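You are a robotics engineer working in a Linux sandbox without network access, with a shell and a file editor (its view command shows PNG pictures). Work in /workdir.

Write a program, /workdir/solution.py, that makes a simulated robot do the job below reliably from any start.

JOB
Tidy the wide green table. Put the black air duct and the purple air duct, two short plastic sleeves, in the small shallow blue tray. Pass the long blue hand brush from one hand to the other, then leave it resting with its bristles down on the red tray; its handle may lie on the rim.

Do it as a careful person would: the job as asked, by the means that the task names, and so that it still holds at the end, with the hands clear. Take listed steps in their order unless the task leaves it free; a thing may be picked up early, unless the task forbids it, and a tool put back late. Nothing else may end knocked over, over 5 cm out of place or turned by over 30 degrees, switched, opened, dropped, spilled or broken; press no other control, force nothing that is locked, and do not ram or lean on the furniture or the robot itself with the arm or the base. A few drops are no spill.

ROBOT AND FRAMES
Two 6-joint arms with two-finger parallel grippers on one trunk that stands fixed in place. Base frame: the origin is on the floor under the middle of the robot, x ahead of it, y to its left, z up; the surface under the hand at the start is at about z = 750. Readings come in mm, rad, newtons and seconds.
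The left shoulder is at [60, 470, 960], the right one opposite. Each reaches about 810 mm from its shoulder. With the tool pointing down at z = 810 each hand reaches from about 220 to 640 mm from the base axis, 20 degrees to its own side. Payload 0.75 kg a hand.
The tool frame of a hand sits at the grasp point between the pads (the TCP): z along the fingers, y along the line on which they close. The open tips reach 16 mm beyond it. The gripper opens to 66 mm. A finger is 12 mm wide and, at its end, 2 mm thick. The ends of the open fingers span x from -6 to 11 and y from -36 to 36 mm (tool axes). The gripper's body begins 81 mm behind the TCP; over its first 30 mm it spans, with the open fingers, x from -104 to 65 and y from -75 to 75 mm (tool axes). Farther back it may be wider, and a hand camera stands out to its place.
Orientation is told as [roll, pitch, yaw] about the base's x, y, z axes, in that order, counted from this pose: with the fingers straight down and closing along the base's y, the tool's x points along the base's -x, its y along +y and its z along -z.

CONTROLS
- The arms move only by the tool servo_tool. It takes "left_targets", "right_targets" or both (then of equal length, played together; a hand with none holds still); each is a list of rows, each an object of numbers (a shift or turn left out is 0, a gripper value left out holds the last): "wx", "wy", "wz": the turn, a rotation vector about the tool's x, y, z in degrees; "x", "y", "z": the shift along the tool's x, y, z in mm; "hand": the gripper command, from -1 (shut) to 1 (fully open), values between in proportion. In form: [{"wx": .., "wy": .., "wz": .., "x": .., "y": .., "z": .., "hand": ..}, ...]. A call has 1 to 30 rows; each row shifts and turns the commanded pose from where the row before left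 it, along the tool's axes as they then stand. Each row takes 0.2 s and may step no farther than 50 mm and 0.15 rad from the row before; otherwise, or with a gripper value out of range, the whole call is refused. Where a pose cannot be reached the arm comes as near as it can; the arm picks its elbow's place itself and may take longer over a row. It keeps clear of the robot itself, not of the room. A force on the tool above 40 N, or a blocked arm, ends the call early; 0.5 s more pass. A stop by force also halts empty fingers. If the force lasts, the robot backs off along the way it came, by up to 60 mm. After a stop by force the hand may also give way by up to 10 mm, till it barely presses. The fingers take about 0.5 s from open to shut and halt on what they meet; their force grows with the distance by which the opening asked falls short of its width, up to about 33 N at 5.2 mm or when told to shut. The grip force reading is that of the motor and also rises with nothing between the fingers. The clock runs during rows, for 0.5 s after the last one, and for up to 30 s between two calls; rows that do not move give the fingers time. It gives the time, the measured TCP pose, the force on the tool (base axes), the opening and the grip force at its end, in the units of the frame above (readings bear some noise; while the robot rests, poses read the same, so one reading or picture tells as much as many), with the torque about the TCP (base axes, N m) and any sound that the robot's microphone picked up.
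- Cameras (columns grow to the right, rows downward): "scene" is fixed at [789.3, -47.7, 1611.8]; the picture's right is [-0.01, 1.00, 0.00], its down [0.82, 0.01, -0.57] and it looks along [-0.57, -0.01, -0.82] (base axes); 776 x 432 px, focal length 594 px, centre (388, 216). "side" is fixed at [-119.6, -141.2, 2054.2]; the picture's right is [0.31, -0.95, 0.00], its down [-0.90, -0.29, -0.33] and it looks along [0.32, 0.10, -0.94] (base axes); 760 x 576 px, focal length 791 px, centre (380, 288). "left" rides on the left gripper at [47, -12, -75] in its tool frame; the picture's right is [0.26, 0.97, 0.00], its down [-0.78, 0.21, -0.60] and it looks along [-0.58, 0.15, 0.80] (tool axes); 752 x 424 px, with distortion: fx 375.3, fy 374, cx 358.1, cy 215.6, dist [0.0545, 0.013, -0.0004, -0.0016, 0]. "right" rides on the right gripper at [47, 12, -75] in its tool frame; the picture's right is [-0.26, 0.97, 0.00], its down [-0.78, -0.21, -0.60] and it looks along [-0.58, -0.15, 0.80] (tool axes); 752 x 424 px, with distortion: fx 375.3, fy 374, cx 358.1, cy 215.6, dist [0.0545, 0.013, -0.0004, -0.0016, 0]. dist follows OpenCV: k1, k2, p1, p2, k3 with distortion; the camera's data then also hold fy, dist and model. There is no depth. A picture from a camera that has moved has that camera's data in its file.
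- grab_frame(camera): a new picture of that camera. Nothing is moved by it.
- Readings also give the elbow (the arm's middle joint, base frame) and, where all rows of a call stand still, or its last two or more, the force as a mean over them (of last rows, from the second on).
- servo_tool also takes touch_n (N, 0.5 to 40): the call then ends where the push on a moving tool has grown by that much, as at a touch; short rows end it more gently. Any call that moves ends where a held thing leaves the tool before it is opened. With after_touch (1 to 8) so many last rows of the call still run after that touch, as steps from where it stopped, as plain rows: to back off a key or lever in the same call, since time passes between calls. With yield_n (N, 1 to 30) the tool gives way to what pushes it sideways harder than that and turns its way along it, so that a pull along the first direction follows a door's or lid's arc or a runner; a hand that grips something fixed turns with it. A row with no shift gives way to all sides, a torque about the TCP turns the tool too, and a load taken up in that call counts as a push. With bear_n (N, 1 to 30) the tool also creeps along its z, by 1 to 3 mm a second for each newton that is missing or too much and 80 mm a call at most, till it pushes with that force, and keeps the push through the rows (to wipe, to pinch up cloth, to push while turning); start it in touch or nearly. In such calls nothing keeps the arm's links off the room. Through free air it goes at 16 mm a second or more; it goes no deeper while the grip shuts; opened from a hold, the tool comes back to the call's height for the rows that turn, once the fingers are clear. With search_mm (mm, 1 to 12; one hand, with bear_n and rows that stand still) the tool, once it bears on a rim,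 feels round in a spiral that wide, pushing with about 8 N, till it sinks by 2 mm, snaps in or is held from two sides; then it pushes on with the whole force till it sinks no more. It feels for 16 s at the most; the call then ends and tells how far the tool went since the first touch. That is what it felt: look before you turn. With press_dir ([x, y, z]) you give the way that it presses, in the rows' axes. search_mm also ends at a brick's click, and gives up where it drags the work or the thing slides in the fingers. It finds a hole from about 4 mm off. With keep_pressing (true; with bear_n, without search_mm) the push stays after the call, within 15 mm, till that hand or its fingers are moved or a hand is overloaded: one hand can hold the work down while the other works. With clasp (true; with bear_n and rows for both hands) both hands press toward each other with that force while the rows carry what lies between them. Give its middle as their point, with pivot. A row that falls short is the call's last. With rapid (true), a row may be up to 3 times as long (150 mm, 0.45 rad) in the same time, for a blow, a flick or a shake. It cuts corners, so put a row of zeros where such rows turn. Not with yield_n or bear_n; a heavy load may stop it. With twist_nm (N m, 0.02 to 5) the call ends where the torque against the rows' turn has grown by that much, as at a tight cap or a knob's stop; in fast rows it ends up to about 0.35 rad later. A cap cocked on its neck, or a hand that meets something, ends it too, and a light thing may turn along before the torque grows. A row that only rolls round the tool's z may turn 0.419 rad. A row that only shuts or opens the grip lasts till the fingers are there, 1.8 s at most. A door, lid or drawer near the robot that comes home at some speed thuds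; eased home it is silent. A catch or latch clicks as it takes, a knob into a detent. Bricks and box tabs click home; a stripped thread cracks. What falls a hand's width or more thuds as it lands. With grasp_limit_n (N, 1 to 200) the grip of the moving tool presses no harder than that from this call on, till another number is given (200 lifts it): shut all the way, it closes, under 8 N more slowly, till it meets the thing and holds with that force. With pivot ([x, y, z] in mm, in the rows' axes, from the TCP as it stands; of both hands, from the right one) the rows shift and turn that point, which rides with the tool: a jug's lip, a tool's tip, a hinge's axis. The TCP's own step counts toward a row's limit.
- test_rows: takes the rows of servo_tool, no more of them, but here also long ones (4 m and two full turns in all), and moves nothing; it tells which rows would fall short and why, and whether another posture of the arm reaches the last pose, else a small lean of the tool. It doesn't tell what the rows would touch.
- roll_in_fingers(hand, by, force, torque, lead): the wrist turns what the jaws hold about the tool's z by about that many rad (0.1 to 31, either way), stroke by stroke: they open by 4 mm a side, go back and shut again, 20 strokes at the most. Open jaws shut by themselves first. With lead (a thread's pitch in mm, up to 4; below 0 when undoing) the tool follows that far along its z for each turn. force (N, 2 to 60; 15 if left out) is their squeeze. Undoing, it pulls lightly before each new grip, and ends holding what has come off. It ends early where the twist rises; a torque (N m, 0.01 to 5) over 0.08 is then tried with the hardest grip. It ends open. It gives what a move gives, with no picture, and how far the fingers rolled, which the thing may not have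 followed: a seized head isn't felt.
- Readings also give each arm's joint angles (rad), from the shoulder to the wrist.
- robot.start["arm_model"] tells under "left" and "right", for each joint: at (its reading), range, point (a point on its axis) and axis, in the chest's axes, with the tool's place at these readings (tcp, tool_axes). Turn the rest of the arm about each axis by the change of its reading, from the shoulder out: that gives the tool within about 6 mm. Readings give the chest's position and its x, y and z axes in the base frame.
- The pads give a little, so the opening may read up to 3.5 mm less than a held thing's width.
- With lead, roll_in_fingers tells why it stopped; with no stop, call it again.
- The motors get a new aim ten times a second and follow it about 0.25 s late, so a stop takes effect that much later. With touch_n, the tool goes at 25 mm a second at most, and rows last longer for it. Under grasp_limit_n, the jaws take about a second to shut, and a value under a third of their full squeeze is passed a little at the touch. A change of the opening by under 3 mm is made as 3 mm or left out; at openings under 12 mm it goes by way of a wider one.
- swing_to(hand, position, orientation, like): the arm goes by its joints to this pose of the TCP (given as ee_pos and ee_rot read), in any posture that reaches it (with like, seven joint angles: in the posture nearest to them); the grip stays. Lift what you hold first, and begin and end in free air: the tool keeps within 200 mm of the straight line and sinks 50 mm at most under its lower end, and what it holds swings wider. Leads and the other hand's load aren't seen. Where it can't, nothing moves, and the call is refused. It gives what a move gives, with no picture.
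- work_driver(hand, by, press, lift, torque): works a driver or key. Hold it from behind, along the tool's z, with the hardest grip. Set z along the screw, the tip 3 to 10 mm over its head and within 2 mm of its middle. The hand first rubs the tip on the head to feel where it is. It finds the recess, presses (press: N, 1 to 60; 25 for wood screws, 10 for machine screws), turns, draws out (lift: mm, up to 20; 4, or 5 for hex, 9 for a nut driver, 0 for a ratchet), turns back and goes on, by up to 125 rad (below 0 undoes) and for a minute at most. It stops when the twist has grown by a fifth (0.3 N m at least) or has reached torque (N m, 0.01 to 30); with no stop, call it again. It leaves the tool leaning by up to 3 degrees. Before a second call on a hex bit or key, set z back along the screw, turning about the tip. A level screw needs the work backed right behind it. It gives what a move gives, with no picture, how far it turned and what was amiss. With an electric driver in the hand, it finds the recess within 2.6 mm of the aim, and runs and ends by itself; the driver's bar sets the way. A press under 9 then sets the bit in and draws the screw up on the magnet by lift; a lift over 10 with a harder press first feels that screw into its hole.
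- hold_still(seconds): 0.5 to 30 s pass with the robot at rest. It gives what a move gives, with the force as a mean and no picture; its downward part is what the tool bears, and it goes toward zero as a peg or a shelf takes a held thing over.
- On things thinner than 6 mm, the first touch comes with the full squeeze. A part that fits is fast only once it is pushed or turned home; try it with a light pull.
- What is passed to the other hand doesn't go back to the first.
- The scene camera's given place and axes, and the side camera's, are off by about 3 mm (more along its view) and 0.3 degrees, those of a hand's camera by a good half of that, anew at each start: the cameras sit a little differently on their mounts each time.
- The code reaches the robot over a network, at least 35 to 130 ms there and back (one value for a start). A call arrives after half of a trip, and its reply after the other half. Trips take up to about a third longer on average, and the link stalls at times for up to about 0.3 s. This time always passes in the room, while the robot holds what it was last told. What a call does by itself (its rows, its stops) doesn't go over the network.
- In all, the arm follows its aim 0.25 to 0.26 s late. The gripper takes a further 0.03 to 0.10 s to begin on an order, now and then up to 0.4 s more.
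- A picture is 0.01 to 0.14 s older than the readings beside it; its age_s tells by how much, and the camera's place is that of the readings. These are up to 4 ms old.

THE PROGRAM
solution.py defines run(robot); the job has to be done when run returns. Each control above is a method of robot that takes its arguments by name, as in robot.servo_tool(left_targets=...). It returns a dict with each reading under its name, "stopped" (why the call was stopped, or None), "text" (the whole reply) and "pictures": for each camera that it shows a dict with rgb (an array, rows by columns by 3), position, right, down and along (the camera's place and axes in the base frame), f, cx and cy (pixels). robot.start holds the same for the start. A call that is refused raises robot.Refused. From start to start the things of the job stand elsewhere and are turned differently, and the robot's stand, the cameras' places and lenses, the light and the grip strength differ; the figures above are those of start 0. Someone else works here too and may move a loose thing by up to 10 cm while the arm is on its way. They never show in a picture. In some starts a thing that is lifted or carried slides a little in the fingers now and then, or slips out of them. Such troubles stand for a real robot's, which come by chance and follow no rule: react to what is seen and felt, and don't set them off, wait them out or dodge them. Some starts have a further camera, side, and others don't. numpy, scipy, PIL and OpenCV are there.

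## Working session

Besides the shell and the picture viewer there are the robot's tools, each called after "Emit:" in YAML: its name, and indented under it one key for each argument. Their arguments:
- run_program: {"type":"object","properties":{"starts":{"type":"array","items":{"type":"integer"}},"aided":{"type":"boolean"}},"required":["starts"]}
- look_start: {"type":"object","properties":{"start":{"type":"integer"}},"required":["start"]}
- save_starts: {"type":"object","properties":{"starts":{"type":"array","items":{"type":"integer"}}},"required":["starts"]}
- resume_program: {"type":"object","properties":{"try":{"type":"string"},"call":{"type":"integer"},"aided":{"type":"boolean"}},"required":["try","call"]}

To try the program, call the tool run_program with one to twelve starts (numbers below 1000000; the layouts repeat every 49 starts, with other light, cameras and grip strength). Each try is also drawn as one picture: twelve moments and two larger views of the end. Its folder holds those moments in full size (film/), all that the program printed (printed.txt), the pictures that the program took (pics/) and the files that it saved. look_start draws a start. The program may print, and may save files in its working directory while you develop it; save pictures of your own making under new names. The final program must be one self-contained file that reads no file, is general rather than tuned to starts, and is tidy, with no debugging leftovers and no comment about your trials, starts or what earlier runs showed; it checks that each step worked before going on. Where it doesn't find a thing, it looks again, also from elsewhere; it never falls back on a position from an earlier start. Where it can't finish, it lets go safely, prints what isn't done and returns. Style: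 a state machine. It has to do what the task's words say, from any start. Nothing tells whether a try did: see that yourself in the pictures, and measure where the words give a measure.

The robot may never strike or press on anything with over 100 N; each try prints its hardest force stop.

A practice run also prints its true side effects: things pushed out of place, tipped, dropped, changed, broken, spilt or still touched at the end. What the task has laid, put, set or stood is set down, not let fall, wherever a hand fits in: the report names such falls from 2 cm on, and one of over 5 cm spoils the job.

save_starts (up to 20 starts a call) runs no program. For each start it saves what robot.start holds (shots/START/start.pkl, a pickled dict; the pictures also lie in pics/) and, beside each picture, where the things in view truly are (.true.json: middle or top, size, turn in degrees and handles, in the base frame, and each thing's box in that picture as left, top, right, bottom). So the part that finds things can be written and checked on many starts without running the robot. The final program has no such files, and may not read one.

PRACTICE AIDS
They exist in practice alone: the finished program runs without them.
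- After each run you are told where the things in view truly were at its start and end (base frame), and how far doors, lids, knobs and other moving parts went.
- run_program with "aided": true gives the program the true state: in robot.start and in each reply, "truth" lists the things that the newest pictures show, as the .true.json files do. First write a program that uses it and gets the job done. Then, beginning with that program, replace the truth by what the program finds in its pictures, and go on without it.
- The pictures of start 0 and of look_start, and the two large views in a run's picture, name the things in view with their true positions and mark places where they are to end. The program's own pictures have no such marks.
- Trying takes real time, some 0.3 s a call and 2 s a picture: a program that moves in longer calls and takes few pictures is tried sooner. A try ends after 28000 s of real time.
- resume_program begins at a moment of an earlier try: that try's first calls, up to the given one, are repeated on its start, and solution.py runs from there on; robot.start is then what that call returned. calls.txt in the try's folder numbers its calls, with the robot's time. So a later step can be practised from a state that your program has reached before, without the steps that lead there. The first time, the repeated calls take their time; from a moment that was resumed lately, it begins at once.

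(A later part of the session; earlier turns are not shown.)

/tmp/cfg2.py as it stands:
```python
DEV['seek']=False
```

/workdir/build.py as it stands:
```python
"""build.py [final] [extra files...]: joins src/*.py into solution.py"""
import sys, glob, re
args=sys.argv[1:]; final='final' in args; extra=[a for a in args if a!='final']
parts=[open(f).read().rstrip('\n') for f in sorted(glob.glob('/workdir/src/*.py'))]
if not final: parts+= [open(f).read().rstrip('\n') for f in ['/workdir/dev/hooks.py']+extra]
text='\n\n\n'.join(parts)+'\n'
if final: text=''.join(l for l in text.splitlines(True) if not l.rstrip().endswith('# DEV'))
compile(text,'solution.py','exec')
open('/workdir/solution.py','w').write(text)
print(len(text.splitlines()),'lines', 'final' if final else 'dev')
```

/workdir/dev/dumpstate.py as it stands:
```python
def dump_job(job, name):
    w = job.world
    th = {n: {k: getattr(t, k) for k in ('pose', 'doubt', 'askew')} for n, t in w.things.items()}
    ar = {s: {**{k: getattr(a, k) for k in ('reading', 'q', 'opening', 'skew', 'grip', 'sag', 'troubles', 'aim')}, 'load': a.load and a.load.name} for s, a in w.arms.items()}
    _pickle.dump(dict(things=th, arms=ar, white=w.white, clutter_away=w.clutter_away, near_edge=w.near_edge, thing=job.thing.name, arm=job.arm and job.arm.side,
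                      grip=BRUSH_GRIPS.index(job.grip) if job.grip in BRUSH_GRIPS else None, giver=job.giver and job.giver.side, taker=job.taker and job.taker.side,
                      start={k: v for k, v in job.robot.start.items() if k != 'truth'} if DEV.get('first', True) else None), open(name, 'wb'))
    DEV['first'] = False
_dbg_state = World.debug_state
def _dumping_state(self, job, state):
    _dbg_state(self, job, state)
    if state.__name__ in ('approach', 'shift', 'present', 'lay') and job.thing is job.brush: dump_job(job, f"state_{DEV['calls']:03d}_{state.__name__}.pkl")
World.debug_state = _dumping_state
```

```bash
cd /workdir; cat src/30_vision.py
```

```text
# ------------------------------------------------------------------ pictures

def ramp(x, low, high):
    return np.clip((x - low) / (high - low), 0.0, 1.0)


def colour_maps(rgb):
    """How surely each pixel has each colour of the job, from 0 to 1."""
    r, g, b = cv2.split(cv2.GaussianBlur(rgb, (0, 0), 0.7))
    total = r + g + b + 30
    green = (g - np.maximum(r, b)) / total
    table = green > 0.035
    light = np.median(total[table]) if table.mean() > 0.02 else 330.0
    maps = {
        "blue": ramp(np.minimum(b - g, 0.6 * (b - r)) / total, 0.04, 0.085),
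        "red": ramp((r - np.maximum(g, b)) / total, 0.08, 0.17),
        "purple": ramp((np.minimum(r, b) - g) / total, 0.0, 0.05) * ramp((r - g) / total, 0.01, 0.05),
    }
    straw = ramp((g - b) / total, 0.015, 0.04) * ramp((r - g) / total, -0.015, 0.01) * (1 - maps["red"])
    grey = ramp(np.maximum(np.abs(g - r), np.abs(g - b)) / total, 0.065, 0.035) * ramp(total / light, 1.6, 1.3)
    dark = ramp(total / light, 0.6, 0.42)
    plain = 1 - np.maximum.reduce(list(maps.values()))
    maps["black"] = np.maximum(grey, dark) * plain
    maps["white"] = ramp(green, 0.035, 0.015) * ramp(total / light, 1.25, 1.55) * plain
    return {**maps, "straw": cv2.GaussianBlur(straw, (0, 0), 1.5)}


def sample(image, pixels):
    flat = pixels.reshape(-1, 2).astype(np.float32)
    parts = [cv2.remap(image, flat[None, i:i + 30000], None, cv2.INTER_LINEAR)[0]
             for i in range(0, len(flat), 30000)]
    return np.concatenate(parts).reshape(pixels.shape[:-1] + image.shape[2:])


def picture_pose(picture):
    axes = np.array([picture[k] for k in ("right", "down", "along")]).T
    return pose(picture["position"], Rotation.from_matrix(axes).as_matrix())


class View:
    """A picture, its camera's pose, and the bodies that stand in its way."""

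    def __init__(self, picture):
        self.rgb = np.asarray(picture["rgb"], np.float32)
        self.maps = colour_maps(self.rgb)
        self.pose = picture_pose(picture)
        self.focal = np.array([picture["f"], picture.get("fy", picture["f"])])
        self.centre = np.array([picture["cx"], picture["cy"]]) - PIXEL_MIDDLE
        self.dist = picture.get("dist", np.zeros(5))
        self.size = np.array(self.rgb.shape[1::-1])
        self.riding = []    # (solid, pose in the camera's frame, margin)
        self.standing = []  # (solid, pose in the base frame, margin)

    def pixels(self, local):
        """Where points of the camera's frame show; those behind it land far outside."""
        z = local[..., 2]
        x, y = np.clip(np.moveaxis(local[..., :2], -1, 0) / np.maximum(z, 1e-3), -3, 3)
        k1, k2, p1, p2, k3 = self.dist
        r2 = x * x + y * y
        gain = 1 + r2 * (k1 + r2 * (k2 + r2 * k3))
        u = x * gain + 2 * p1 * x * y + p2 * (r2 + 2 * x * x)
        v = y * gain + 2 * p2 * x * y + p1 * (r2 + 2 * y * y)
        return np.where(z[..., None] > 5, np.stack([u, v], -1) * self.focal + self.centre, -1e4)

    def project(self, points):
        return self.pixels(carry(inverse(self.pose), points))

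    def inside(self, pixels, border=1.0):
        return ((pixels >= border) & (pixels <= self.size - 1 - border)).all(axis=-1)

    def first_hit(self, points, others=()):
        """Where the rays from the camera (0) through the points (1) meet the robot or the other bodies."""
        first = np.full(len(points), np.inf)
        for solid, T, margin in [(s, self.pose @ T, m) for s, T, m in self.riding] + self.standing + list(others):
            back = inverse(T)
            first = np.minimum(first, solid.entry(carry(back, self.pose[:3, 3]), carry(back, points), margin))
        return first

    def blocked(self, points, others=()):
        return self.first_hit(points, others) < 1

    def outline(self, shape, T, others=()):
        """The visible outline of a shape at T: its points, their pixels, their outward normals,
        and how many points the whole outline has."""
        rows = shape.outline(carry(inverse(T), self.pose[:3, 3]))
        world = carry(T, rows[:, 0])
        at = self.project(world)
        keep = self.inside(at, 4)
        keep[keep] = ~self.blocked(world[keep], others)
        rows, world, at = rows[keep], world[keep], at[keep]
        along = unit(self.project(world + 0.2 * rows[:, 1] @ T[:3, :3].T) - at)
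        out = self.project(world + 0.2 * rows[:, 2] @ T[:3, :3].T) - at
        normal = np.c_[along[:, 1], -along[:, 0]]
        return rows[:, 0], at, normal * np.sign((normal * out).sum(1))[:, None], len(keep)

    def edges(self, colour, at, normal, reach):
        """Seeks the colour's end along each normal: how far off it is, and how clear (0 to 1)."""
        span = 3 if reach < 8 else 5
        t = np.arange(-reach - span, reach + span + 1)
        spots = at[:, None] + t[None, :, None] * normal[:, None]
        line = sample(self.maps[colour], spots)
        total = np.cumsum(np.c_[np.zeros(len(at)), line], axis=1)
        k = np.arange(span, len(t) - span)
        drop = (total[:, k] - total[:, k - span] - total[:, k + span + 1] + total[:, k + 1]) / span
        drop *= self.inside(spots[:, k - span]) & self.inside(spots[:, k + span])
        best = (drop * (1 - 0.3 * np.abs(t[k]) / reach)).argmax(axis=1)
        off = t[k][best].astype(float)
        fine = np.arange(-3, 3.01, 0.5)
        mix = sample(self.rgb, at[:, None] + (off[:, None] + fine)[..., None] * normal[:, None])
        inner, outer = mix[:, :2].mean(1), mix[:, -2:].mean(1)
        contrast = inner - outer
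        share = ((mix - outer[:, None]) * contrast[:, None]).sum(2) / ((contrast ** 2).sum(1)[:, None] + 1)
        off += np.clip(share, 0, 1).sum(1) * 0.5 - 3.25
        return off, drop[np.arange(len(at)), best]


class Guess:
    """A thing's supposed pose; the rows of spread are steps by which that may well be off."""

    def __init__(self, thing, T, spread):
        self.shape, self.solids = thing.shape, thing.obstacle
        self.pose, self.prior, self.spread = T, T, spread
        self.hiders = []    # further bodies that may stand in front of it
        self.whole = 0      # the points of its outline,
        self.in_view = 0    # those of them that could show,
        self.telling = 0    # those that have a background of another colour,
        self.seen = 0       # and those that the picture confirms
        self.closeness = 0  # how snugly the outline lies on the edges, from 0 to 1

    @property
    def share(self):
        return self.seen / max(self.telling, 1)

    def confirmed(self):
        return self.share > 0.56 and self.seen >= max(12, 0.08 * self.whole, 0.35 * self.in_view)

    def doubtful(self):
        return self.share < 0.72 and self.telling >= max(15, 0.12 * self.whole)

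    def refuted(self):
        return self.share < 0.4 and self.telling >= max(8, 0.08 * self.whole)

    def bodies(self, margin=1.0):
        return [(solid, self.pose, margin) for solid in self.solids]


def fit(view, guesses, camera_spread, reaches, camera_prior=None):
    """Moves the guesses and the view's camera till the outlines lie on the picture's edges."""
    prior = view.pose if camera_prior is None else camera_prior
    firmness = block_diag(*[np.linalg.inv(s.T @ s) for s in [camera_spread] + [g.spread for g in guesses]])
    for reach in reaches:
        matches = []
        for g in guesses:
            others = g.hiders + [b for o in guesses if o is not g for b in o.bodies()]
            local, at, normal, g.whole = view.outline(g.shape, g.pose, others)
            g.in_view, g.telling, g.seen, g.closeness = len(at), 0, 0, 0
            if len(at):
                off, clear = view.edges(g.shape.colour, at, normal, reach)
                good = clear > 0.3
                close = 1.5 + 0.5 * view.focal[0] / np.linalg.norm(carry(g.pose, local) - view.pose[:3, 3], axis=1)
                seen = good & (np.abs(off) < close)
                alike = np.minimum(*(sample(view.maps[g.shape.colour], at + d * normal) for d in (-3, 4))) > 0.6
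                g.seen, g.telling = int(seen.sum()), int((seen | ~alike).sum())
                g.closeness = (good / (1 + (2 * off / close) ** 2)).sum() / (g.telling + 5)
                matches.append((g, local[good], (at + off[:, None] * normal)[good], normal[good],
                                clear[good] * min(1.0, 40 / len(at))))
        for soft in (reach * 0.6, reach * 0.35, reach * 0.25):
            info = firmness.copy()
            pull = -info @ np.concatenate([step_between(prior, view.pose)]
                                          + [step_between(g.prior, g.pose) for g in guesses])
            for g, local, target, normal, weight in matches:
                world = carry(g.pose, local)
                at = view.project(world)
                miss = ((at - target) * normal).sum(1)
                slope = np.stack([((view.project(world + 0.1 * e) - at) * normal).sum(1) * 10
                                  for e in np.eye(3)], 1)
                J = np.zeros((len(world), len(info)))
                J[:, :6] = -np.c_[slope, np.cross(world - view.pose[:3, 3], slope)]
                k = 6 + 6 * guesses.index(g)
                J[:, k:k + 6] = np.c_[slope, np.cross(world - g.pose[:3, 3], slope)]
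                w = weight / (1 + (miss / soft) ** 2) ** 2 / max(1.0, 0.25 * reach) ** 2
                info += J.T @ (J * w[:, None])
                pull -= J.T @ (w * miss)
            step = np.linalg.solve(info, pull).reshape(-1, 6)
            view.pose = nudged(view.pose, step[0])
            for g, s in zip(guesses, step[1:]):
                g.pose = nudged(g.pose, s)


def match_scores(view, guess, poses):
    """How well the outline would part its colour from the rest, for each pose in the camera's frame."""
    local, _, normal, _ = view.outline(guess.shape, guess.pose, guess.hiders)
    if len(local) < 5:
        return np.zeros(len(poses))
    pick = np.linspace(0, len(local) - 1, min(len(local), 60)).astype(int)
    at = view.pixels(local[pick] @ poses[:, :3, :3].transpose(0, 2, 1) + poses[:, None, :3, 3])
    image, normal = view.maps[guess.shape.colour], normal[pick]
    drop = sum(sample(image, at - d * normal) - sample(image, at + d * normal) for d in (2, 5, 9)) / 3
    return (drop * view.inside(at, 5)).sum(1)


def align(view, guesses, widest):
    """Turns the view's camera, by up to the widest angle, to where the guesses match best."""
    while widest > 0.01:
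        across, roll = np.linspace(-widest, widest, 17), np.linspace(-widest, widest, 5) * 0.6
        turns = np.stack(np.meshgrid(across, across, roll), -1).reshape(-1, 3)
        changes = np.tile(np.eye(4), (len(turns), 1, 1))
        changes[:, :3, :3] = turn(turns)
        scores = -np.linalg.norm(turns, axis=1) / widest
        for g in guesses:
            trust = 0.5 if g.shape.colour == "black" else 1.0
            scores += trust * match_scores(view, g, changes @ inverse(view.pose) @ g.pose)
        view.pose = view.pose @ inverse(changes[scores.argmax()])
        widest /= 4


def jiggle(view, guess):
    """Moves a guess, within what it may be off, to where it matches best."""
    trials = np.random.default_rng(0).normal(size=(1200, len(guess.spread)))
    trials[0] = 0
    for scale in (1.0, 0.5, 0.25):
        steps = trials @ guess.spread * scale
        poses = np.tile(guess.pose, (len(steps), 1, 1))
        poses[:, :3, :3] = turn(steps[:, 3:]) @ guess.pose[:3, :3]
        poses[:, :3, 3] += steps[:, :3]
        scores = match_scores(view, guess, inverse(view.pose) @ poses) - 0.3 * scale ** 2 * (trials ** 2).sum(1)
        guess.pose = poses[scores.argmax()]


def search(view, thing, others, count=3):
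    """The likeliest poses of a thing that stands anywhere on the table, each with its score."""
    cell = 5.0 if thing.period else 4.0
    xs, ys = np.arange(*WORK_AREA[:2], cell), np.arange(*WORK_AREA[2:], cell)
    grid = np.stack(np.meshgrid(xs, ys, [TABLE_Z + thing.top], indexing="ij"), -1).reshape(-1, 3)
    at = view.project(grid)
    known = view.inside(at)
    known[known] = ~view.blocked(grid[known], others)
    wanted = unwanted = view.maps[thing.shape.colour]
    if thing.shape.colour == "black":  # other things have dark holes, too
        wanted = wanted - 2 * view.maps["purple"] - view.maps["white"]
        unwanted = unwanted + view.maps["white"]
    layers = np.array([sample(wanted, at) * known, sample(unwanted, at) * known, known], np.float32)
    half = int(max(np.linalg.norm(p, axis=1).max() for p in thing.plan) / cell) + 7
    size = [fft.next_fast_len(n + 2 * half, real=True) for n in (len(xs), len(ys))]
    layers = fft.rfft2(layers.reshape(3, len(xs), -1), size)
    yaws = np.arange(0, thing.period, math.pi / 26) if thing.period else np.zeros(1)
    scores = []
    for yaw in yaws:
        core = np.zeros((2 * half + 1,) * 2, np.uint8)
        for polygon in thing.plan:
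            corners = half - (polygon @ turn(UP * yaw)[:2, :2].T)[:, ::-1] / cell
            cv2.fillConvexPoly(core, np.round(corners).astype(np.int32), 1)
        near, far = (cv2.dilate(core, cv2.getStructuringElement(cv2.MORPH_ELLIPSE, (n, n))) for n in (3, 11))
        core, halo = (fft.rfft2(m.astype(np.float32) / np.float32(m.sum()), size) for m in (core, far - near))
        sums = fft.irfft2(np.array([layers[0] * core, layers[2] * core, layers[1] * halo, layers[2] * halo]), size)
        inner, inner_seen, outer, outer_seen = sums[:, half:half + len(xs), half:half + len(ys)]
        contrast = inner / (inner_seen + 0.03) - (outer + 0.03) / (outer_seen + 0.03)
        scores.append(np.sqrt(np.maximum(inner_seen, 0)) * contrast)
    scores, found = np.array(scores), []
    for _ in range(count):
        k, i, j = np.unravel_index(scores.argmax(), scores.shape)
        if scores[k, i, j] < 0.2:
            break
        found.append((standing(xs[i], ys[j], yaws[k]), scores[k, i, j]))
        alike = np.abs(wrap(yaws - yaws[k], thing.period or 1.0)) < 0.5
        scores[alike, max(i - 7, 0):i + 8, max(j - 7, 0):j + 8] = -1
    return found


class Silhouette:
    """The rays of a picture that pass through or close by the brush's colours, about a given point."""

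    def __init__(self, view, point, hiders, lookalikes):
        steps = np.arange(-222, 223, 6.0)
        grid = point + np.stack(np.meshgrid(steps, steps), -1) @ view.pose[:3, :2].T
        self.eye, at, points = view.pose[:3, 3], view.project(grid), grid.reshape(-1, 3)
        self.ends = np.minimum(view.first_hit(points, hiders), (self.eye[2] - TABLE_Z + 3)
                               / np.maximum(self.eye[2] - points[:, 2], 1.0))
        mistakable = view.first_hit(points, lookalikes) < view.first_hit(points)
        usable = view.inside(at) & ((self.ends > 0.6) & ~mistakable).reshape(at.shape[:2])
        blue, straw = (sample(view.maps[colour], at) * usable for colour in ("blue", "straw"))
        straw *= cv2.dilate(blue, np.ones((17, 17)))
        keep = (usable & (cv2.dilate(np.maximum(blue, straw), np.ones((7, 7))) > 0.5)).ravel()
        self.rays, self.ends = (points - self.eye)[keep].astype(np.float32), self.ends[keep].astype(np.float32)
        self.gains = {"blue": (2 * blue - 1).ravel()[keep], "straw": (straw - 0.3 - 0.5 * blue).ravel()[keep]}

    def scores(self, poses):
        """For each pose of the brush: the rays that it explains, less those that speak against it."""
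        back = poses[:, :3, :3].transpose(0, 2, 1).astype(np.float32)
        eye = back @ (self.eye - poses[:, :3, 3])[..., None].astype(np.float32)
        rate = 1 / (back @ self.rays.T + np.float32(1e-6))
        first, gain = self.ends, 0.0
        for colour, *corners in BRUSH_BLOCKS:
            a, b = ((np.float32(corner)[:, None] - eye) * rate for corner in corners)
            enter, leave = np.minimum(a, b).max(axis=1), np.maximum(a, b).min(axis=1)
            hit = (enter < leave) & (enter < first)
            first, gain = np.where(hit, enter, first), np.where(hit, self.gains[colour], gain)
        return gain.sum(axis=1)


def match_brush(silhouettes, starts):
    """Climbs from these poses of the brush to the one that best explains the pictures: its pose and its score."""
    def scores(poses):
        sunk = TABLE_Z - (poses[:, 2, :3] @ corners.T + poses[:, 2, 3:]).min(axis=1)
        return sum(s.scores(poses) for s in silhouettes) - short_of(-sunk, -2, 1) - short_of(sunk, -35, 4)

    corners = np.vstack([box(*np.ravel([low, high], "F")) for _, low, high in BRUSH_BLOCKS])
    rng, pivot = np.random.default_rng(0), pose((BRUSH_BALANCE, 0, 52))
    best = np.array(starts)
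    for count, scale in ((len(best), 1.0), (8, 0.6), (4, 0.4), (2, 0.25), (1, 0.12)):
        best = best[np.argsort(-scores(best))[:count]]
        for _ in range(7):
            steps = rng.normal(size=(len(best), 160 // len(best), 6)) * (30, 14, 14, 0.5, 0.14, 0.14) * scale
            steps *= rng.random(steps.shape) < 0.5
            steps[:, 0] = 0
            moves = np.tile(np.eye(4), steps.shape[:2] + (1, 1))
            moves[..., :3, :3] = turn(steps[..., 3:].reshape(-1, 3)).reshape(steps.shape[:2] + (3, 3))
            moves[..., :3, 3] = steps[..., :3]
            trials = best[:, None] @ pivot @ moves @ inverse(pivot)
            merit = scores(trials.reshape(-1, 4, 4)).reshape(steps.shape[:2])
            best = trials[np.arange(len(best)), merit.argmax(axis=1)]
    return best[0], merit.max()
```

```bash
cd /workdir; python3 build.py /tmp/cfg2.py dev/dumpstate.py; python3 -c "
for L,k in [(32,54),(38,55),(39,56),(40,57),(47,58),(32,59),(38,60),(40,61)]: print(L+49*k,end=',')"
```

```text
2117 lines dev
2678,2733,2783,2833,2889,2923,2978,3029,
```

Emit:
run_program:
  starts: [2537,1455,2678,2733,2783,2833,2889,2923]
  aided: true

```text
start 2537: the program ran to its end; ended at 243 s after 144 calls; force stops 0; side effects: none; picture: runs/027_start2537/film.png
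truly, at the start (base frame, mm): air duct middle [329.0, 4.0, 763.0], turned 129.0 degrees; blue tray middle [399.0, 139.0, 764.0], turned 176.0 degrees; air duct middle [431.0, -17.0, 763.0], turned 41.0 degrees; hand brush middle [339.0, -319.0, 789.0], turned 83.0 degrees; red reject tray middle [475.0, -300.0, 785.0], turned -90.0 degrees; fan power button middle [576.0, 95.0, 773.0], slid to -0.0 (shut 0.0, open 2.0); fan housing middle [595.0, 90.0, 774.0], turned -90.0 degrees; battery cell middle [595.0, 47.0, 768.0], turned -90.0 degrees; motor lead middle [624.0, 161.0, 789.0]; fan power button middle [570.0, -165.0, 773.0], slid to -0.0 (shut 0.0, open 2.0); handle cover middle [598.0, 236.0, 760.0], turned -6.0 degrees; handle cover middle [601.0, 236.0, 754.0], turned -3.0 degrees; handle cover middle [598.0, 238.0, 751.0], turned 4.0 degrees; handle cover middle [604.0, 238.0, 757.0], turned 7.0 degrees; fan housing middle [589.0, -170.0, 774.0], turned -95.0 degrees; air duct middle [670.0, 50.0, 763.0], turned -90.0 degrees
truly, at the end (base frame, mm): air duct middle [431.0, 136.0, 767.0], turned 123.0 degrees; blue tray middle [400.0, 138.0, 764.0], turned 176.0 degrees; air duct middle [368.0, 141.0, 767.0], turned -39.0 degrees; hand brush middle [476.0, -253.0, 803.0], turned -89.0 degrees; red reject tray middle [475.0, -300.0, 785.0], turned -90.0 degrees; trim ring middle [600.0, -409.0, 816.0], turned -90.0 degrees; air duct middle [600.0, -406.0, 799.0], turned -90.0 degrees; impeller middle [600.0, -406.0, 797.0], turned -90.0 degrees; fan power button middle [581.0, -456.0, 773.0], slid to -0.0 (shut 0.0, open 2.0); hand fan middle [600.0, -461.0, 774.0], turned -90.0 degrees; handle cover middle [600.0, -497.0, 781.0], turned -90.0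 degrees; cell spring middle [583.0, -246.0, 764.0], slid to -0.0 (shut 0.0, open 3.0); handle cover middle [598.0, 236.0, 760.0], turned -6.0 degrees; handle cover middle [598.0, 238.0, 751.0], turned 4.0 degrees; handle cover middle [604.0, 238.0, 757.0], turned 7.0 degrees; handle cover middle [601.0, 236.0, 754.0], turned -3.0 degrees
truly, parts that move: fan power button slides from 0 (shut) to 2 (open) mm: -0 at the start, -0 to -0 on the way, -0 at the end; cell spring slides from 0 (shut) to 3 (open) mm: -0 at the start, -0 to 1.3 on the way, -0 at the end; motor shaft turns from 0 (shut) to 360 (open) degrees: 0 at the start, 0 to 0 on the way, 0 at the end
surv insp appr pick stow veri appr pick stow veri appr pick shif(r5r11N) appr pick pres(l-76f50N) take lay(r-14r22F) veri chec
The job is done.

start 1455: the program ran to its end; ended at 156 s after 121 calls; force stops 0; side effects: none; picture: runs/027_start1455/film.png
truly, at the start (base frame, mm): air duct middle [219.0, 107.0, 763.0], turned -118.0 degrees; blue tray middle [322.0, 248.0, 764.0], turned 158.0 degrees; air duct middle [352.0, 104.0, 763.0], turned -76.0 degrees; hand brush middle [246.0, -156.0, 789.0], turned -85.0 degrees; red reject tray middle [375.0, -200.0, 785.0], turned -90.0 degrees; fan power button middle [470.0, -65.0, 773.0], slid to -0.0 (shut 0.0, open 2.0); fan housing middle [489.0, -70.0, 774.0], turned -95.0 degrees; trim ring middle [500.0, -308.0, 816.0], turned -90.0 degrees; air duct middle [500.0, -306.0, 799.0], turned -90.0 degrees; impeller middle [500.0, -306.0, 797.0], turned -90.0 degrees; impeller middle [555.0, -160.0, 757.0], turned -90.0 degrees; fan power button middle [476.0, 195.0, 773.0], slid to -0.0 (shut 0.0, open 2.0); motor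 shaft middle [572.0, -5.0, 780.0], turned to 0.0 degrees (shut 0.0, open 360.0); fan housing middle [495.0, 190.0, 774.0], turned -90.0 degrees; battery cell middle [495.0, 147.0, 768.0], turned -90.0 degrees; air duct middle [592.0, -85.0, 763.0], turned -90.0 degrees
truly, at the end (base frame, mm): air duct middle [292.0, 257.0, 767.0], turned -80.0 degrees; blue tray middle [323.0, 247.0, 764.0], turned 158.0 degrees; air duct middle [354.0, 234.0, 767.0], turned -98.0 degrees; hand brush middle [375.0, -156.0, 803.0], turned -90.0 degrees; red reject tray middle [375.0, -200.0, 785.0], turned -90.0 degrees; trim ring middle [500.0, -308.0, 816.0], turned -90.0 degrees; fan power button middle [481.0, -356.0, 773.0], slid to -0.0 (shut 0.0, open 2.0); handle cover middle [500.0, -397.0, 781.0], turned -90.0 degrees; air duct middle [500.0, -306.0, 799.0], turned -90.0 degrees; impeller middle [500.0, -306.0, 797.0], turned -90.0 degrees; hand fan middle [500.0, -361.0, 774.0], turned -90.0 degrees; handle cover middle [498.0, 336.0, 760.0], turned -6.0 degrees; handle cover middle [504.0, 338.0, 757.0], turned 7.0 degrees; handle cover middle [501.0, 336.0, 754.0], turned -3.0 degrees; handle cover middle [498.0, 338.0, 751.0], turned 4.0 degrees; fan power button middle [575.0, -356.0, 773.0], slid to -0.0 (shut 0.0, open 2.0)
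truly, parts that move: fan power button slides from 0 (shut) to 2 (open) mm: -0 at the start, -0 to -0 on the way, -0 at the end; motor shaft turns from 0 (shut) to 360 (open) degrees: 0 at the start, 0 to 0 on the way, 0 at the end; cell spring slides from 0 (shut) to 3 (open) mm: 1.3 at the start, -0 to 1.3 on the way, -0 at the end
surv insp appr pick stow veri appr pick stow veri appr pick pres(l55r43Nr15) take lay(r-56f10F) veri chec
The job is done.

start 2678: the program ran to its end; ended at 196 s after 128 calls; force stops 0; side effects: none; picture: runs/027_start2678/film.png
truly, at the start (base frame, mm): air duct middle [284.0, 70.0, 763.0], turned -14.0 degrees; blue tray middle [323.0, 171.0, 764.0], turned -172.0 degrees; air duct middle [327.0, -65.0, 763.0], turned -118.0 degrees; hand brush middle [212.0, -273.0, 789.0], turned 86.0 degrees; red reject tray middle [375.0, -250.0, 785.0], turned -90.0 degrees; trim ring middle [500.0, -358.0, 816.0], turned -90.0 degrees; air duct middle [500.0, -356.0, 799.0], turned -90.0 degrees; impeller middle [500.0, -356.0, 797.0], turned -90.0 degrees; cell spring middle [483.0, -196.0, 764.0], slid to -0.0 (shut 0.0, open 3.0); motor core middle [500.0, -353.0, 772.0], turned -90.0 degrees; trim ring middle [595.0, -358.0, 816.0], turned -90.0 degrees; fan power button middle [481.0, -406.0, 773.0], slid to -0.0 (shut 0.0, open 2.0); fan housing middle [489.0, -120.0, 774.0], turned -95.0 degrees; fan power button middle [476.0, 145.0, 773.0], slid to -0.0 (shut 0.0, open 2.0); hand fan middle [500.0, -410.0, 774.0], turned -90.0 degrees; impeller middle [555.0, -210.0, 757.0], turned -90.0 degrees
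truly, at the end (base frame, mm): air duct middle [360.0, 172.0, 767.0], turned -14.0 degrees; blue tray middle [328.0, 169.0, 764.0], turned -172.0 degrees; air duct middle [294.0, 166.0, 767.0], turned -170.0 degrees; hand brush middle [378.0, -199.0, 803.0], turned -86.0 degrees; red reject tray middle [375.0, -250.0, 785.0], turned -90.0 degrees; trim ring middle [500.0, -358.0, 816.0], turned -90.0 degrees; air duct middle [500.0, -356.0, 799.0], turned -90.0 degrees; impeller middle [500.0, -356.0, 797.0], turned -90.0 degrees; fan power button middle [481.0, -406.0, 773.0], slid to -0.0 (shut 0.0, open 2.0); handle cover middle [500.0, -447.0, 781.0], turned -90.0 degrees; hand fan middle [500.0, -410.0, 774.0], turned -90.0 degrees; motor core middle [500.0, -353.0, 772.0], turned -90.0 degrees; handle cover middle [498.0, 286.0, 760.0], turned -6.0 degrees; handle cover middle [504.0, 288.0, 757.0], turned 7.0 degrees; handle cover middle [498.0, 288.0, 751.0], turned 4.0 degrees; trim ring middle [595.0, -358.0, 816.0], turned -90.0 degrees
truly, parts that move: cell spring slides from 0 (shut) to 3 (open) mm: -0 at the start, -0 to 1.3 on the way, -0 at the end; fan power button slides from 0 (shut) to 2 (open) mm: -0 at the start, -0 to -0 on the way, -0 at the end; motor shaft turns from 0 (shut) to 360 (open) degrees: 0 at the start, 0 to 0 on the way, 0 at the end
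surv insp appr pick stow veri appr pick stow veri appr pick pres(l-113f30F) take lay(r-14r22F) veri chec
[ 25  40.1] SLID black duct [3,-3,11] [6,3,0]
[ 61  78.2] TRAY blue tray [5,-3,0]
The job is done.

start 2733: the program ran to its end; ended at 237 s after 132 calls; force stops 0; side effects: none; picture: runs/027_start2733/film.png
truly, at the start (base frame, mm): air duct middle [329.0, 4.0, 763.0], turned 129.0 degrees; blue tray middle [399.0, 139.0, 764.0], turned 176.0 degrees; air duct middle [431.0, -17.0, 763.0], turned 41.0 degrees; hand brush middle [339.0, -319.0, 789.0], turned 83.0 degrees; red reject tray middle [475.0, -300.0, 785.0], turned -90.0 degrees; fan power button middle [576.0, 95.0, 773.0], slid to -0.0 (shut 0.0, open 2.0); battery cell middle [595.0, 47.0, 768.0], turned -90.0 degrees; fan housing middle [595.0, 90.0, 774.0], turned -90.0 degrees; trim ring middle [600.0, -409.0, 816.0], turned -90.0 degrees; air duct middle [600.0, -406.0, 799.0], turned -90.0 degrees; impeller middle [600.0, -406.0, 797.0], turned -90.0 degrees; fan housing middle [589.0, -170.0, 774.0], turned -95.0 degrees; motor lead middle [624.0, 161.0, 789.0]; motor core middle [600.0, -403.0, 772.0], turned -90.0 degrees; air duct middle [670.0, 50.0, 763.0], turned -90.0 degrees; impeller middle [655.0, -260.0, 757.0], turned -90.0 degrees
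truly, at the end (base frame, mm): air duct middle [365.0, 142.0, 767.0], turned 63.0 degrees; blue tray middle [400.0, 138.0, 764.0], turned 175.0 degrees; air duct middle [433.0, 133.0, 767.0], turned 6.0 degrees; hand brush middle [476.0, -253.0, 803.0], turned -89.0 degrees; red reject tray middle [475.0, -300.0, 785.0], turned -90.0 degrees; trim ring middle [600.0, -409.0, 816.0], turned -90.0 degrees; air duct middle [600.0, -406.0, 799.0], turned -90.0 degrees; impeller middle [600.0, -406.0, 797.0], turned -90.0 degrees; fan power button middle [581.0, -456.0, 773.0], slid to -0.0 (shut 0.0, open 2.0); motor core middle [600.0, -403.0, 772.0], turned -90.0 degrees; hand fan middle [600.0, -461.0, 774.0], turned -90.0 degrees; handle cover middle [600.0, -497.0, 781.0], turned -90.0 degrees; handle cover middle [598.0, 236.0, 760.0], turned -6.0 degrees; handle cover middle [598.0, 238.0, 751.0], turned 4.0 degrees; handle cover middle [604.0, 238.0, 757.0], turned 7.0 degrees; handle cover middle [601.0, 236.0, 754.0], turned -3.0 degrees
truly, parts that move: fan power button slides from 0 (shut) to 2 (open) mm: -0 at the start, -0 to -0 on the way, -0 at the end; motor shaft turns from 0 (shut) to 360 (open) degrees: 0 at the start, 0 to 0 on the way, 0 at the end
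surv insp appr pick stow veri appr pick stow veri appr pick shif(r5r11N) appr pick pres(l-76f50N) take lay(r-14r22F) veri chec
[118 217.3] SLID brush [-5,3,9] [-1,13,-1]
The job is done.

start 2783: the program ran to its end; ended at 150 s after 120 calls; force stops 0; side effects: none; picture: runs/027_start2783/film.png
truly, at the start (base frame, mm): air duct middle [256.0, 39.0, 763.0], turned -161.0 degrees; blue tray middle [300.0, 242.0, 764.0], turned -74.0 degrees; air duct middle [404.0, -10.0, 763.0], turned -18.0 degrees; hand brush middle [293.0, -190.0, 789.0], turned -92.0 degrees; red reject tray middle [425.0, -250.0, 785.0], turned -90.0 degrees; fan power button middle [526.0, 145.0, 773.0], slid to -0.0 (shut 0.0, open 2.0); battery cell middle [545.0, 97.0, 768.0], turned -90.0 degrees; fan housing middle [545.0, 140.0, 774.0], turned -90.0 degrees; fan power button middle [520.0, -115.0, 773.0], slid to -0.0 (shut 0.0, open 2.0); fan housing middle [539.0, -120.0, 774.0], turned -95.0 degrees; motor lead middle [574.0, 211.0, 789.0]; trim ring middle [550.0, -359.0, 816.0], turned -90.0 degrees; impeller middle [622.0, 205.0, 789.0], turned -90.0 degrees; air duct middle [620.0, 100.0, 763.0], turned -90.0 degrees; handle cover middle [548.0, 286.0, 760.0], turned -6.0 degrees; air duct middle [550.0, -356.0, 799.0], turned -90.0 degrees
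truly, at the end (base frame, mm): air duct middle [312.0, 209.0, 767.0], turned -145.0 degrees; blue tray middle [301.0, 241.0, 764.0], turned -74.0 degrees; air duct middle [295.0, 274.0, 767.0], turned 57.0 degrees; hand brush middle [426.0, -205.0, 803.0], turned -90.0 degrees; red reject tray middle [425.0, -250.0, 785.0], turned -90.0 degrees; trim ring middle [550.0, -359.0, 816.0], turned -90.0 degrees; fan power button middle [531.0, -406.0, 773.0], slid to -0.0 (shut 0.0, open 2.0); air duct middle [550.0, -356.0, 799.0], turned -90.0 degrees; impeller middle [550.0, -356.0, 797.0], turned -90.0 degrees; handle cover middle [550.0, -447.0, 781.0], turned -90.0 degrees; hand fan middle [550.0, -411.0, 774.0], turned -90.0 degrees; handle cover middle [548.0, 286.0, 760.0], turned -6.0 degrees; handle cover middle [554.0, 288.0, 757.0], turned 7.0 degrees; handle cover middle [548.0, 288.0, 751.0], turned 4.0 degrees; handle cover middle [551.0, 286.0, 754.0], turned -3.0 degrees; trim ring middle [645.0, -358.0, 816.0], turned -90.0 degrees
truly, parts that move: fan power button slides from 0 (shut) to 2 (open) mm: -0 at the start, -0 to -0 on the way, -0 at the end; motor shaft turns from 0 (shut) to 360 (open) degrees: 0 at the start, 0 to 0 on the way, 0 at the end; cell spring slides from 0 (shut) to 3 (open) mm: -0 at the start, -0 to -0 on the way, -0 at the end
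surv insp appr pick stow veri appr pick stow veri appr pick pres(l55r43N) take lay(r-56f10F) veri chec
The job is done.

start 2833: the program ran to its end; ended at 521 s after 253 calls; force stops 2, the hardest at 40 N; side effects: reject tray was pushed out of place; picture: runs/027_start2833/film.png
truly, at the start (base frame, mm): air duct middle [216.0, 78.0, 763.0], turned -71.0 degrees; blue tray middle [335.0, 211.0, 764.0], turned 89.0 degrees; air duct middle [361.0, 73.0, 763.0], turned 67.0 degrees; hand brush middle [210.0, -139.0, 789.0], turned -90.0 degrees; red reject tray middle [325.0, -200.0, 785.0], turned -90.0 degrees; fan power button middle [426.0, 195.0, 773.0], slid to -0.0 (shut 0.0, open 2.0); battery cell middle [445.0, 147.0, 768.0], turned -90.0 degrees; cell spring middle [445.0, 113.0, 763.0], slid to 1.3 (shut 0.0, open 3.0); fan housing middle [445.0, 190.0, 774.0], turned -90.0 degrees; fan power button middle [420.0, -65.0, 773.0], slid to -0.0 (shut 0.0, open 2.0); cell spring middle [433.0, -146.0, 764.0], slid to -0.0 (shut 0.0, open 3.0); trim ring middle [450.0, -308.0, 816.0], turned -90.0 degrees; fan housing middle [439.0, -70.0, 774.0], turned -95.0 degrees; motor lead middle [474.0, 261.0, 789.0]; air duct middle [450.0, -306.0, 799.0], turned -90.0 degrees; impeller middle [450.0, -306.0, 797.0], turned -90.0 degrees
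truly, at the end (base frame, mm): air duct middle [336.0, 243.0, 767.0], turned -113.0 degrees; blue tray middle [335.0, 211.0, 764.0], turned 89.0 degrees; air duct middle [333.0, 177.0, 767.0], turned 82.0 degrees; hand brush middle [364.0, -220.0, 809.0], turned -102.0 degrees; red reject tray middle [359.0, -254.0, 785.0], turned -97.0 degrees; trim ring middle [474.0, -309.0, 816.0], turned -100.0 degrees; handle cover middle [458.0, -396.0, 781.0], turned -100.0 degrees; air duct middle [475.0, -307.0, 799.0], turned -100.0 degrees; handle cover middle [448.0, 336.0, 760.0], turned -6.0 degrees; impeller middle [475.0, -306.0, 797.0], turned -100.0 degrees; hand fan middle [465.0, -360.0, 774.0], turned -100.0 degrees; handle cover middle [454.0, 338.0, 757.0], turned 7.0 degrees; handle cover middle [451.0, 336.0, 754.0], turned -3.0 degrees; handle cover middle [448.0, 338.0, 751.0], turned 4.0 degrees; motor lead middle [474.0, 261.0, 789.0]; motor core middle [475.0, -303.0, 772.0], turned -100.0 degrees
truly, parts that move: fan power button slides from 0 (shut) to 2 (open) mm: -0 at the start, -0 to -0 on the way, -0 at the end; cell spring slides from 0 (shut) to 3 (open) mm: 1.3 at the start, -0 to 1.3 on the way, -0 at the end; motor shaft turns from 0 (shut) to 360 (open) degrees: 0 at the start, 0 to 0 on the way, 0 at the end
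surv insp appr pick stow veri appr pick stow veri appr pick appr pick appr pick pres(l55r43Nr30) take lay(r-56f10F) veri appr surv appr pick reco surv appr pick reco surv appr surv appr surv sear appr surv sear chec
[ 68  94.2] TRAY red reject tray [4,-15,0]
[ 71  98.0] TRAY red reject tray [-3,0,6]
[ 73  98.9] TRAY red reject tray [1,-5,-1]
[ 82 107.2] TRAY red reject tray [-7,14,-5]
[ 91 128.3] TRAY red reject tray [1,-6,0]
[105 152.8] TRAY red reject tray [2,-8,0]
[107 156.4] CLEAR left [21,21,60]
[108 156.4] TRAY red reject tray [5,-1,0]
Not done: brush

start 2889: the program ran to its end; ended at 168 s after 117 calls; force stops 0; side effects: none; picture: runs/027_start2889/film.png
truly, at the start (base frame, mm): air duct middle [241.0, 174.0, 763.0], turned 133.0 degrees; blue tray middle [353.0, 264.0, 764.0], turned -91.0 degrees; air duct middle [347.0, 30.0, 763.0], turned -8.0 degrees; hand brush middle [235.0, -285.0, 789.0], turned 96.0 degrees; red reject tray middle [375.0, -200.0, 785.0], turned -90.0 degrees; fan power button middle [470.0, -65.0, 773.0], slid to -0.0 (shut 0.0, open 2.0); cell spring middle [483.0, -146.0, 764.0], slid to -0.0 (shut 0.0, open 3.0); fan housing middle [489.0, -70.0, 774.0], turned -95.0 degrees; trim ring middle [500.0, -308.0, 816.0], turned -90.0 degrees; air duct middle [500.0, -306.0, 799.0], turned -90.0 degrees; impeller middle [500.0, -306.0, 797.0], turned -90.0 degrees; impeller middle [555.0, -160.0, 757.0], turned -90.0 degrees; air duct middle [592.0, -85.0, 763.0], turned -90.0 degrees; fan power button middle [476.0, 195.0, 773.0], slid to -0.0 (shut 0.0, open 2.0); motor core middle [572.0, -5.0, 764.0], turned -90.0 degrees; trim ring middle [595.0, -308.0, 816.0], turned -90.0 degrees
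truly, at the end (base frame, mm): air duct middle [353.0, 231.0, 767.0], turned -168.0 degrees; blue tray middle [353.0, 264.0, 764.0], turned -91.0 degrees; air duct middle [355.0, 297.0, 767.0], turned 66.0 degrees; hand brush middle [381.0, -232.0, 801.0], turned 106.0 degrees; red reject tray middle [375.0, -200.0, 785.0], turned -90.0 degrees; trim ring middle [500.0, -308.0, 816.0], turned -90.0 degrees; fan power button middle [481.0, -356.0, 773.0], slid to -0.0 (shut 0.0, open 2.0); handle cover middle [500.0, -397.0, 781.0], turned -90.0 degrees; air duct middle [500.0, -306.0, 799.0], turned -90.0 degrees; impeller middle [500.0, -306.0, 797.0], turned -90.0 degrees; hand fan middle [500.0, -361.0, 774.0], turned -90.0 degrees; handle cover middle [498.0, 336.0, 760.0], turned -6.0 degrees; handle cover middle [504.0, 338.0, 757.0], turned 7.0 degrees; motor core middle [500.0, -303.0, 772.0], turned -90.0 degrees; handle cover middle [501.0, 336.0, 754.0], turned -3.0 degrees; handle cover middle [498.0, 338.0, 751.0], turned 4.0 degrees
truly, parts that move: fan power button slides from 0 (shut) to 2 (open) mm: -0 at the start, -0 to -0 on the way, -0 at the end; cell spring slides from 0 (shut) to 3 (open) mm: -0 at the start, -0 to 1.3 on the way, -0 at the end; motor shaft turns from 0 (shut) to 360 (open) degrees: 0 at the start, 0 to 0 on the way, 0 at the end
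surv insp appr pick stow veri appr pick stow veri appr pick pres(r6r11F) take lay(l-97f40F) veri chec
[ 52  69.0] SLID purple duct [4,3,-2] [1,1,0]
The job is done.

start 2923: the program ran to its end; ended at 189 s after 121 calls; force stops 0; side effects: none; picture: runs/027_start2923/film.png
truly, at the start (base frame, mm): air duct middle [284.0, 70.0, 763.0], turned -14.0 degrees; blue tray middle [323.0, 171.0, 764.0], turned -172.0 degrees; air duct middle [327.0, -65.0, 763.0], turned -118.0 degrees; hand brush middle [212.0, -273.0, 789.0], turned 86.0 degrees; red reject tray middle [375.0, -250.0, 785.0], turned -90.0 degrees; fan power button middle [476.0, 145.0, 773.0], slid to -0.0 (shut 0.0, open 2.0); battery cell middle [495.0, 97.0, 768.0], turned -90.0 degrees; fan housing middle [495.0, 140.0, 774.0], turned -90.0 degrees; cell spring middle [495.0, 63.0, 763.0], slid to 1.3 (shut 0.0, open 3.0); motor lead middle [524.0, 211.0, 789.0]; fan power button middle [470.0, -115.0, 773.0], slid to -0.0 (shut 0.0, open 2.0); air duct middle [570.0, 100.0, 763.0], turned -90.0 degrees; fan housing middle [489.0, -120.0, 774.0], turned -95.0 degrees; trim ring middle [500.0, -358.0, 816.0], turned -90.0 degrees; impeller middle [572.0, 205.0, 789.0], turned -90.0 degrees; motor shaft middle [572.0, -55.0, 780.0], turned to 0.0 degrees (shut 0.0, open 360.0)
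truly, at the end (base frame, mm): air duct middle [355.0, 175.0, 767.0], turned -6.0 degrees; blue tray middle [323.0, 171.0, 764.0], turned -171.0 degrees; air duct middle [291.0, 166.0, 767.0], turned -156.0 degrees; hand brush middle [381.0, -212.0, 802.0], turned -90.0 degrees; red reject tray middle [375.0, -250.0, 785.0], turned -90.0 degrees; trim ring middle [500.0, -358.0, 816.0], turned -90.0 degrees; air duct middle [500.0, -356.0, 799.0], turned -90.0 degrees; impeller middle [500.0, -356.0, 797.0], turned -90.0 degrees; fan power button middle [481.0, -406.0, 773.0], slid to -0.0 (shut 0.0, open 2.0); handle cover middle [500.0, -447.0, 781.0], turned -90.0 degrees; hand fan middle [500.0, -411.0, 774.0], turned -90.0 degrees; motor core middle [500.0, -353.0, 772.0], turned -90.0 degrees; handle cover middle [498.0, 286.0, 760.0], turned -6.0 degrees; handle cover middle [504.0, 288.0, 757.0], turned 7.0 degrees; handle cover middle [498.0, 288.0, 751.0], turned 4.0 degrees; handle cover middle [501.0, 286.0, 754.0], turned -3.0 degrees
truly, parts that move: fan power button slides from 0 (shut) to 2 (open) mm: -0 at the start, -0 to -0 on the way, -0 at the end; cell spring slides from 0 (shut) to 3 (open) mm: 1.3 at the start, 1.3 to 1.3 on the way, 1.3 at the end; motor shaft turns from 0 (shut) to 360 (open) degrees: 0 at the start, 0 to 0 on the way, 0 at the end
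surv insp appr pick stow veri appr pick stow veri appr pick pres(l-113f30F) take lay(r-14r22F) veri chec
The job is done.
```

```bash
cd /workdir; grep -A95 -m1 "== approach brush" runs/027_start2833/log.txt | grep -v "== choose" | sed -E 's/ (pure|blake|blue)\[[^ ]*//g' | cut -c1-190
```

```text
[ 62  76.9] == approach brush left l0 open 57.3 65.9
[ 62  76.9] plans left:33.5 41r30Nr15;
[ 62  76.9] plans right:inf None;
[ 62  76.9] route left room 40 from [321,187,887] to [228,-36,886] 7
[ 64  91.1] pic 24  l[228,-34,878]sk[1,1,-5][2,-1,-3] rede[4,-2,-0]102/130 brue[3,-6,0]p0r-0(p0t0)131/131
[ 64  91.1] == pick brush left 41r30Nr15 open 57.3 65.9
[ 67  94.2] pic 25  l[221,-84,847]sk[1,2,-6][2,-2,-3] rede[3,-1,-0]75/93 brue[2,-6,-0]p0r-0(p0t0)115/115
[ 68  94.2] TRAY red reject tray [4,-15,0]
[ 70  98.0] lag left [6,45,31,-10,15,22] [6,30,30,-10,15,22] [1,1,1,-1,1,1]
[ 71  98.0] TRAY red reject tray [-3,0,6]
[ 71  98.9] lag left [-5,46,34,-22,23,47] [-5,30,30,-22,23,30] [-1,1,1,-1,1,1]
[ 72  98.9] pic 26  l[217,-98,846]sk[1,2,-6][2,-2,-3] rede[4,11,-6]t0(3)43/64 brue[2,-6,-0]p0r-0(p0t0)112/112
[ 73  98.9] TRAY red reject tray [1,-5,-1]
[ 73 100.6] lag left [14,100,-21,-9,-8,24] [14,30,-21,-9,-8,24] [1,1,-1,-1,-1,1]
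[ 74 101.4] lag left [20,99,-40,24,-18,-4] [20,30,-40,24,-18,-4] [1,1,-1,1,-1,-1]
[ 75 102.2] lag left [27,99,-59,37,-28,-9] [27,30,-45,30,-28,-9] [1,1,-1,1,-1,-1]
[ 76 103.2] lag left [33,98,-63,42,-38,-15] [30,30,-45,30,-38,-15] [1,1,-1,1,-1,-1]
[ 77 103.2] pic 27  l[216,-103,847]sk[2,4,-5][2,-0,-3] rede[2,15,-5]t0(4)59/75 brue[1,-4,-0]p0r-0(p0t0)100/106
[ 78 104.7] lag left [45,88,38,41,-86,-29] [30,30,30,30,-45,-29] [1,1,1,1,-1,-1]
[ 79 105.5] lag left [44,88,38,41,-94,-43] [30,30,30,30,-45,-43] [1,1,1,1,-1,-1]
[ 80 106.4] lag left [45,88,37,38,-92,-53] [30,30,30,30,-45,-45] [1,1,1,1,-1,-1]
[ 81 107.2] lag left [45,88,38,38,-92,-56] [30,30,30,30,-45,-45] [1,1,1,1,-1,-1]
[ 82 107.2] TRAY red reject tray [-7,14,-5]
[ 82 109.1] lag left [21,-63,42,36,-47,-45] [8,-60,30,8,-8,-8] [-1,-1,1,-1,1,1]
[ 82 109.1] == approach brush left 41r30Nr15 open 45.4 65.9
[ 82 109.1] plans left:33.8 58r43Nr72;
[ 82 109.1] plans right:inf None;
[ 82 109.1] route left room 27 from [238,-55,872] to [284,-15,835] 7
[ 84 122.9] pic 28  l[295,-28,834]sk[4,3,-1][0,-2,-2] rede[11,1,0]70/95 brue[0,-5,-0]p0r-0(p0t1)40/50
[ 84 122.9] == pick brush left 58r43Nr72 open 45.4 65.9
[ 86 125.0] pic 29  l[235,-62,822]sk[1,4,-3][-0,-2,-2] rede[9,1,0]26/28 brue[3,-5,-0]p0r-0(p0t1)64/85
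[ 89 128.3] lag left [10,-54,34,5,-6,-21] [10,-54,30,5,-6,-8] [1,-1,1,-1,-1,1]
[ 90 128.3] pic 30  l[235,-68,818]sk[2,6,-3][-0,-2,-2] rede[8,1,-0]25/27 brue[4,-7,-0]p0r-0(p0t1)59/76
[ 91 128.3] TRAY red reject tray [1,-6,0]
[ 93 130.9] pic 31 suspect l[215,-87,813]sk[2,6,-3][-0,-2,-2] rede[7,7,0]31/46 brue[5,-7,-0]p0r-0(p0t1)38/48
[ 93 130.9] pic 32 scene rede[8,8,-0]142/161 brue[4,-6,0]p0r-0(p0t1)121/122
[ 93 130.9] pic 33 side rede[6,7,-0]141/141 brue[3,-7,-0]p0r-0(p0t1)161/165
[ 96 130.9] pic 34  l[214,-87,812]sk[2,7,-4][-0,-2,-2] rede[9,-6,-0]44/51 brue[4,-7,0]p0r-0(p0t1)36/48
[ 97 135.5] == approach brush left 58r43Nr72 open 45.4 65.9
[ 97 135.5] plans left:25.9 55r43Nr30;
[ 97 135.5] plans right:inf None;
[ 97 135.5] route left room 15 from [255,-45,823] to [241,-7,864] 5
[ 99 147.9] pic 35  l[235,-7,865]sk[-0,5,-1][1,-2,-3] rede[7,-0,0]95/103 brue[4,-6,-0]p0r-0(p0t0)130/132
[ 99 147.9] == pick brush left 55r43Nr30 open 45.4 65.9
[102 151.2] pic 36  l[227,-63,836]sk[-0,4,-3][1,-2,-3] rede[6,-0,0]70/79 brue[4,-6,-0]p0r-0(p0t0)95/99
[104 152.8] pic 37  l[222,-75,826]sk[-0,3,-5][1,-2,-3] rede[6,-0,-0]53/58 brue[4,-5,0]p0r-0(p0t0)74/81
[105 152.8] TRAY red reject tray [2,-8,0]
[106 154.7] pic 38  l[214,-91,811]sk[-1,1,-7][0,-2,-3] rede[5,8,0]25/33 brue[3,-2,-0]p0r-0(p0t0)28/39
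[107 156.4] CLEAR left [21,21,60]
[108 156.4] TRAY red reject tray [5,-1,0]
[109 160.3] == present brush left 55r43Nr30 open 28.1 65.9
[109 160.3] pic 39 scene rede[1,7,0]137/141
[109 160.3] pic 40 side rede[-1,7,0]132/133
[111 160.3] route left room 18 from [235,-65,934] to [303,-21,934] 6
[114 167.0] lag left [15,-21,23,9,-12,-2] [15,-8,23,9,-12,-2] [1,1,1,1,-1,-1]
[115 167.0] pic 41  l[305,-25,912]sk[1,1,-7][1,-2,-3] rede[6,-2,-0]19/19 brue[-8,5,1]p-0r0(p1t31)23/31
[115 167.0] pic 42 scene rede[6,-3,-0]137/157
[115 167.0] pic 43 side rede[3,-2,-0]100/139
[117 167.0] pic 44 held brue[-8,-2,-2]p2r0(p1t31)61/105
[117 167.0] == take_over brush left -56f10F open 28.1 65.9
[117 167.0] route right room 33 from [339,-400,984] to [305,-96,1009] 12
[119 174.3] pic 45  r[309,-96,1011]sk[2,-1,-0][2,0,1] rede[5,0,-0]99/102 brue[-1,-1,-9]p2r1(p2t30)81/87
[122 177.6] pic 46  r[308,-137,927]sk[2,-0,-1][2,0,1] rede[5,-0,-0]72/72 brue[-1,-9,-9]p5r1(p2t30)65/69
[125 180.2] pic 47  r[308,-145,909]sk[2,-0,-1][2,0,1] rede[5,-0,-0]41/41 brue[-1,-11,-9]p6r1(p2t30)63/66
[128 182.9] pic 48  r[308,-141,882]sk[3,0,-0][1,0,1] rede[4,-1,-0]28/28 brue[-1,-11,-8]p7r1(p2t30)58/61
[131 187.7] route left room 21 from [304,12,959] to [340,400,980] 10
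[134 193.1] pic 49  r[308,-144,879]sk[3,0,-1][1,0,1] rede[4,-1,-0]17/17 brue[-1,-14,-8]p7r2(p2t30)37/39
[134 193.1] pic 50 scene rede[5,-2,-0]114/157
[134 193.1] pic 51 side rede[3,-2,-0]128/138
[136 193.1] pic 52 held brue[-3,-5,3]p9r1(p1t30)86/99
[136 193.1] == lay brush right -56f10F open 50.1 35.0
[136 193.1] route right room 15 from [308,-144,879] to [332,-238,902] 5
[137 196.6] pic 53 scene rede[4,-2,0]96/120
[137 196.6] pic 54 side rede[4,-1,-0]66/67
[139 196.6] pic 55 held brue[-4,-4,4]p2r0(p-3t31)88/100
[140 196.6] pic 56  r[330,-239,897]sk[3,0,-2][1,0,1] rede[4,-1,0]18/18 brue[-1,-8,-8]p0r1(p-3t31)32/34
[141 200.3] pic 57 scene rede[5,-2,-0]107/124
[141 200.3] pic 58 side rede[4,-2,-0]83/88
[143 200.3] pic 59 held brue[-3,-2,1]p7r-0(p1t32)85/104
[144 200.3] pic 60  r[330,-233,894]sk[3,-0,-2][1,-0,1] rede[4,-0,0]20/20 brue[-1,-6,-9]p3r0(p1t32)31/33
[148 209.4] == verify brush right -56f10F open 50.1 49.0
[148 209.4] route right room 27 from [326,-250,860] to [327,-211,935] 3
[150 210.7] pic 61  r[329,-212,937]sk[3,-1,-1][1,-0,1] rede[5,-0,0]50/50 brue[19,1,-6]p5r0(p1t86)0/88?
[151 215.0] route right room 40 from [328,-211,939] to [342,-210,1023] 11
[153 220.1] pic 62  r[343,-210,1020]sk[4,-0,-3][2,-0,1] rede[4,0,0]56/59 brue[11,26,9]p-8r-93(p1t86)54/75
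[153 220.1] == approach brush right -56f10F open 50.1 65.9
[153 220.1] plans right:51.6 41r30Nr45;
[153 220.1] plans right:inf None;
[153 220.1] route right room 29 from [343,-210,1020] to [214,-59,907] 28
[156 248.0] pic 63  r[210,-59,910]sk[-1,-2,-1][1,3,0] rede[5,1,0]56/60 brue[-2,33,6]p-3r-96(p1t86)7/47?
[156 248.0] == survey brush right 41r30Nr45 open 50.1 65.9
[156 248.0] pic 64 scene rede[5,-1,0]105/124
[156 248.0] pic 65 side rede[5,-1,-0]85/89
```

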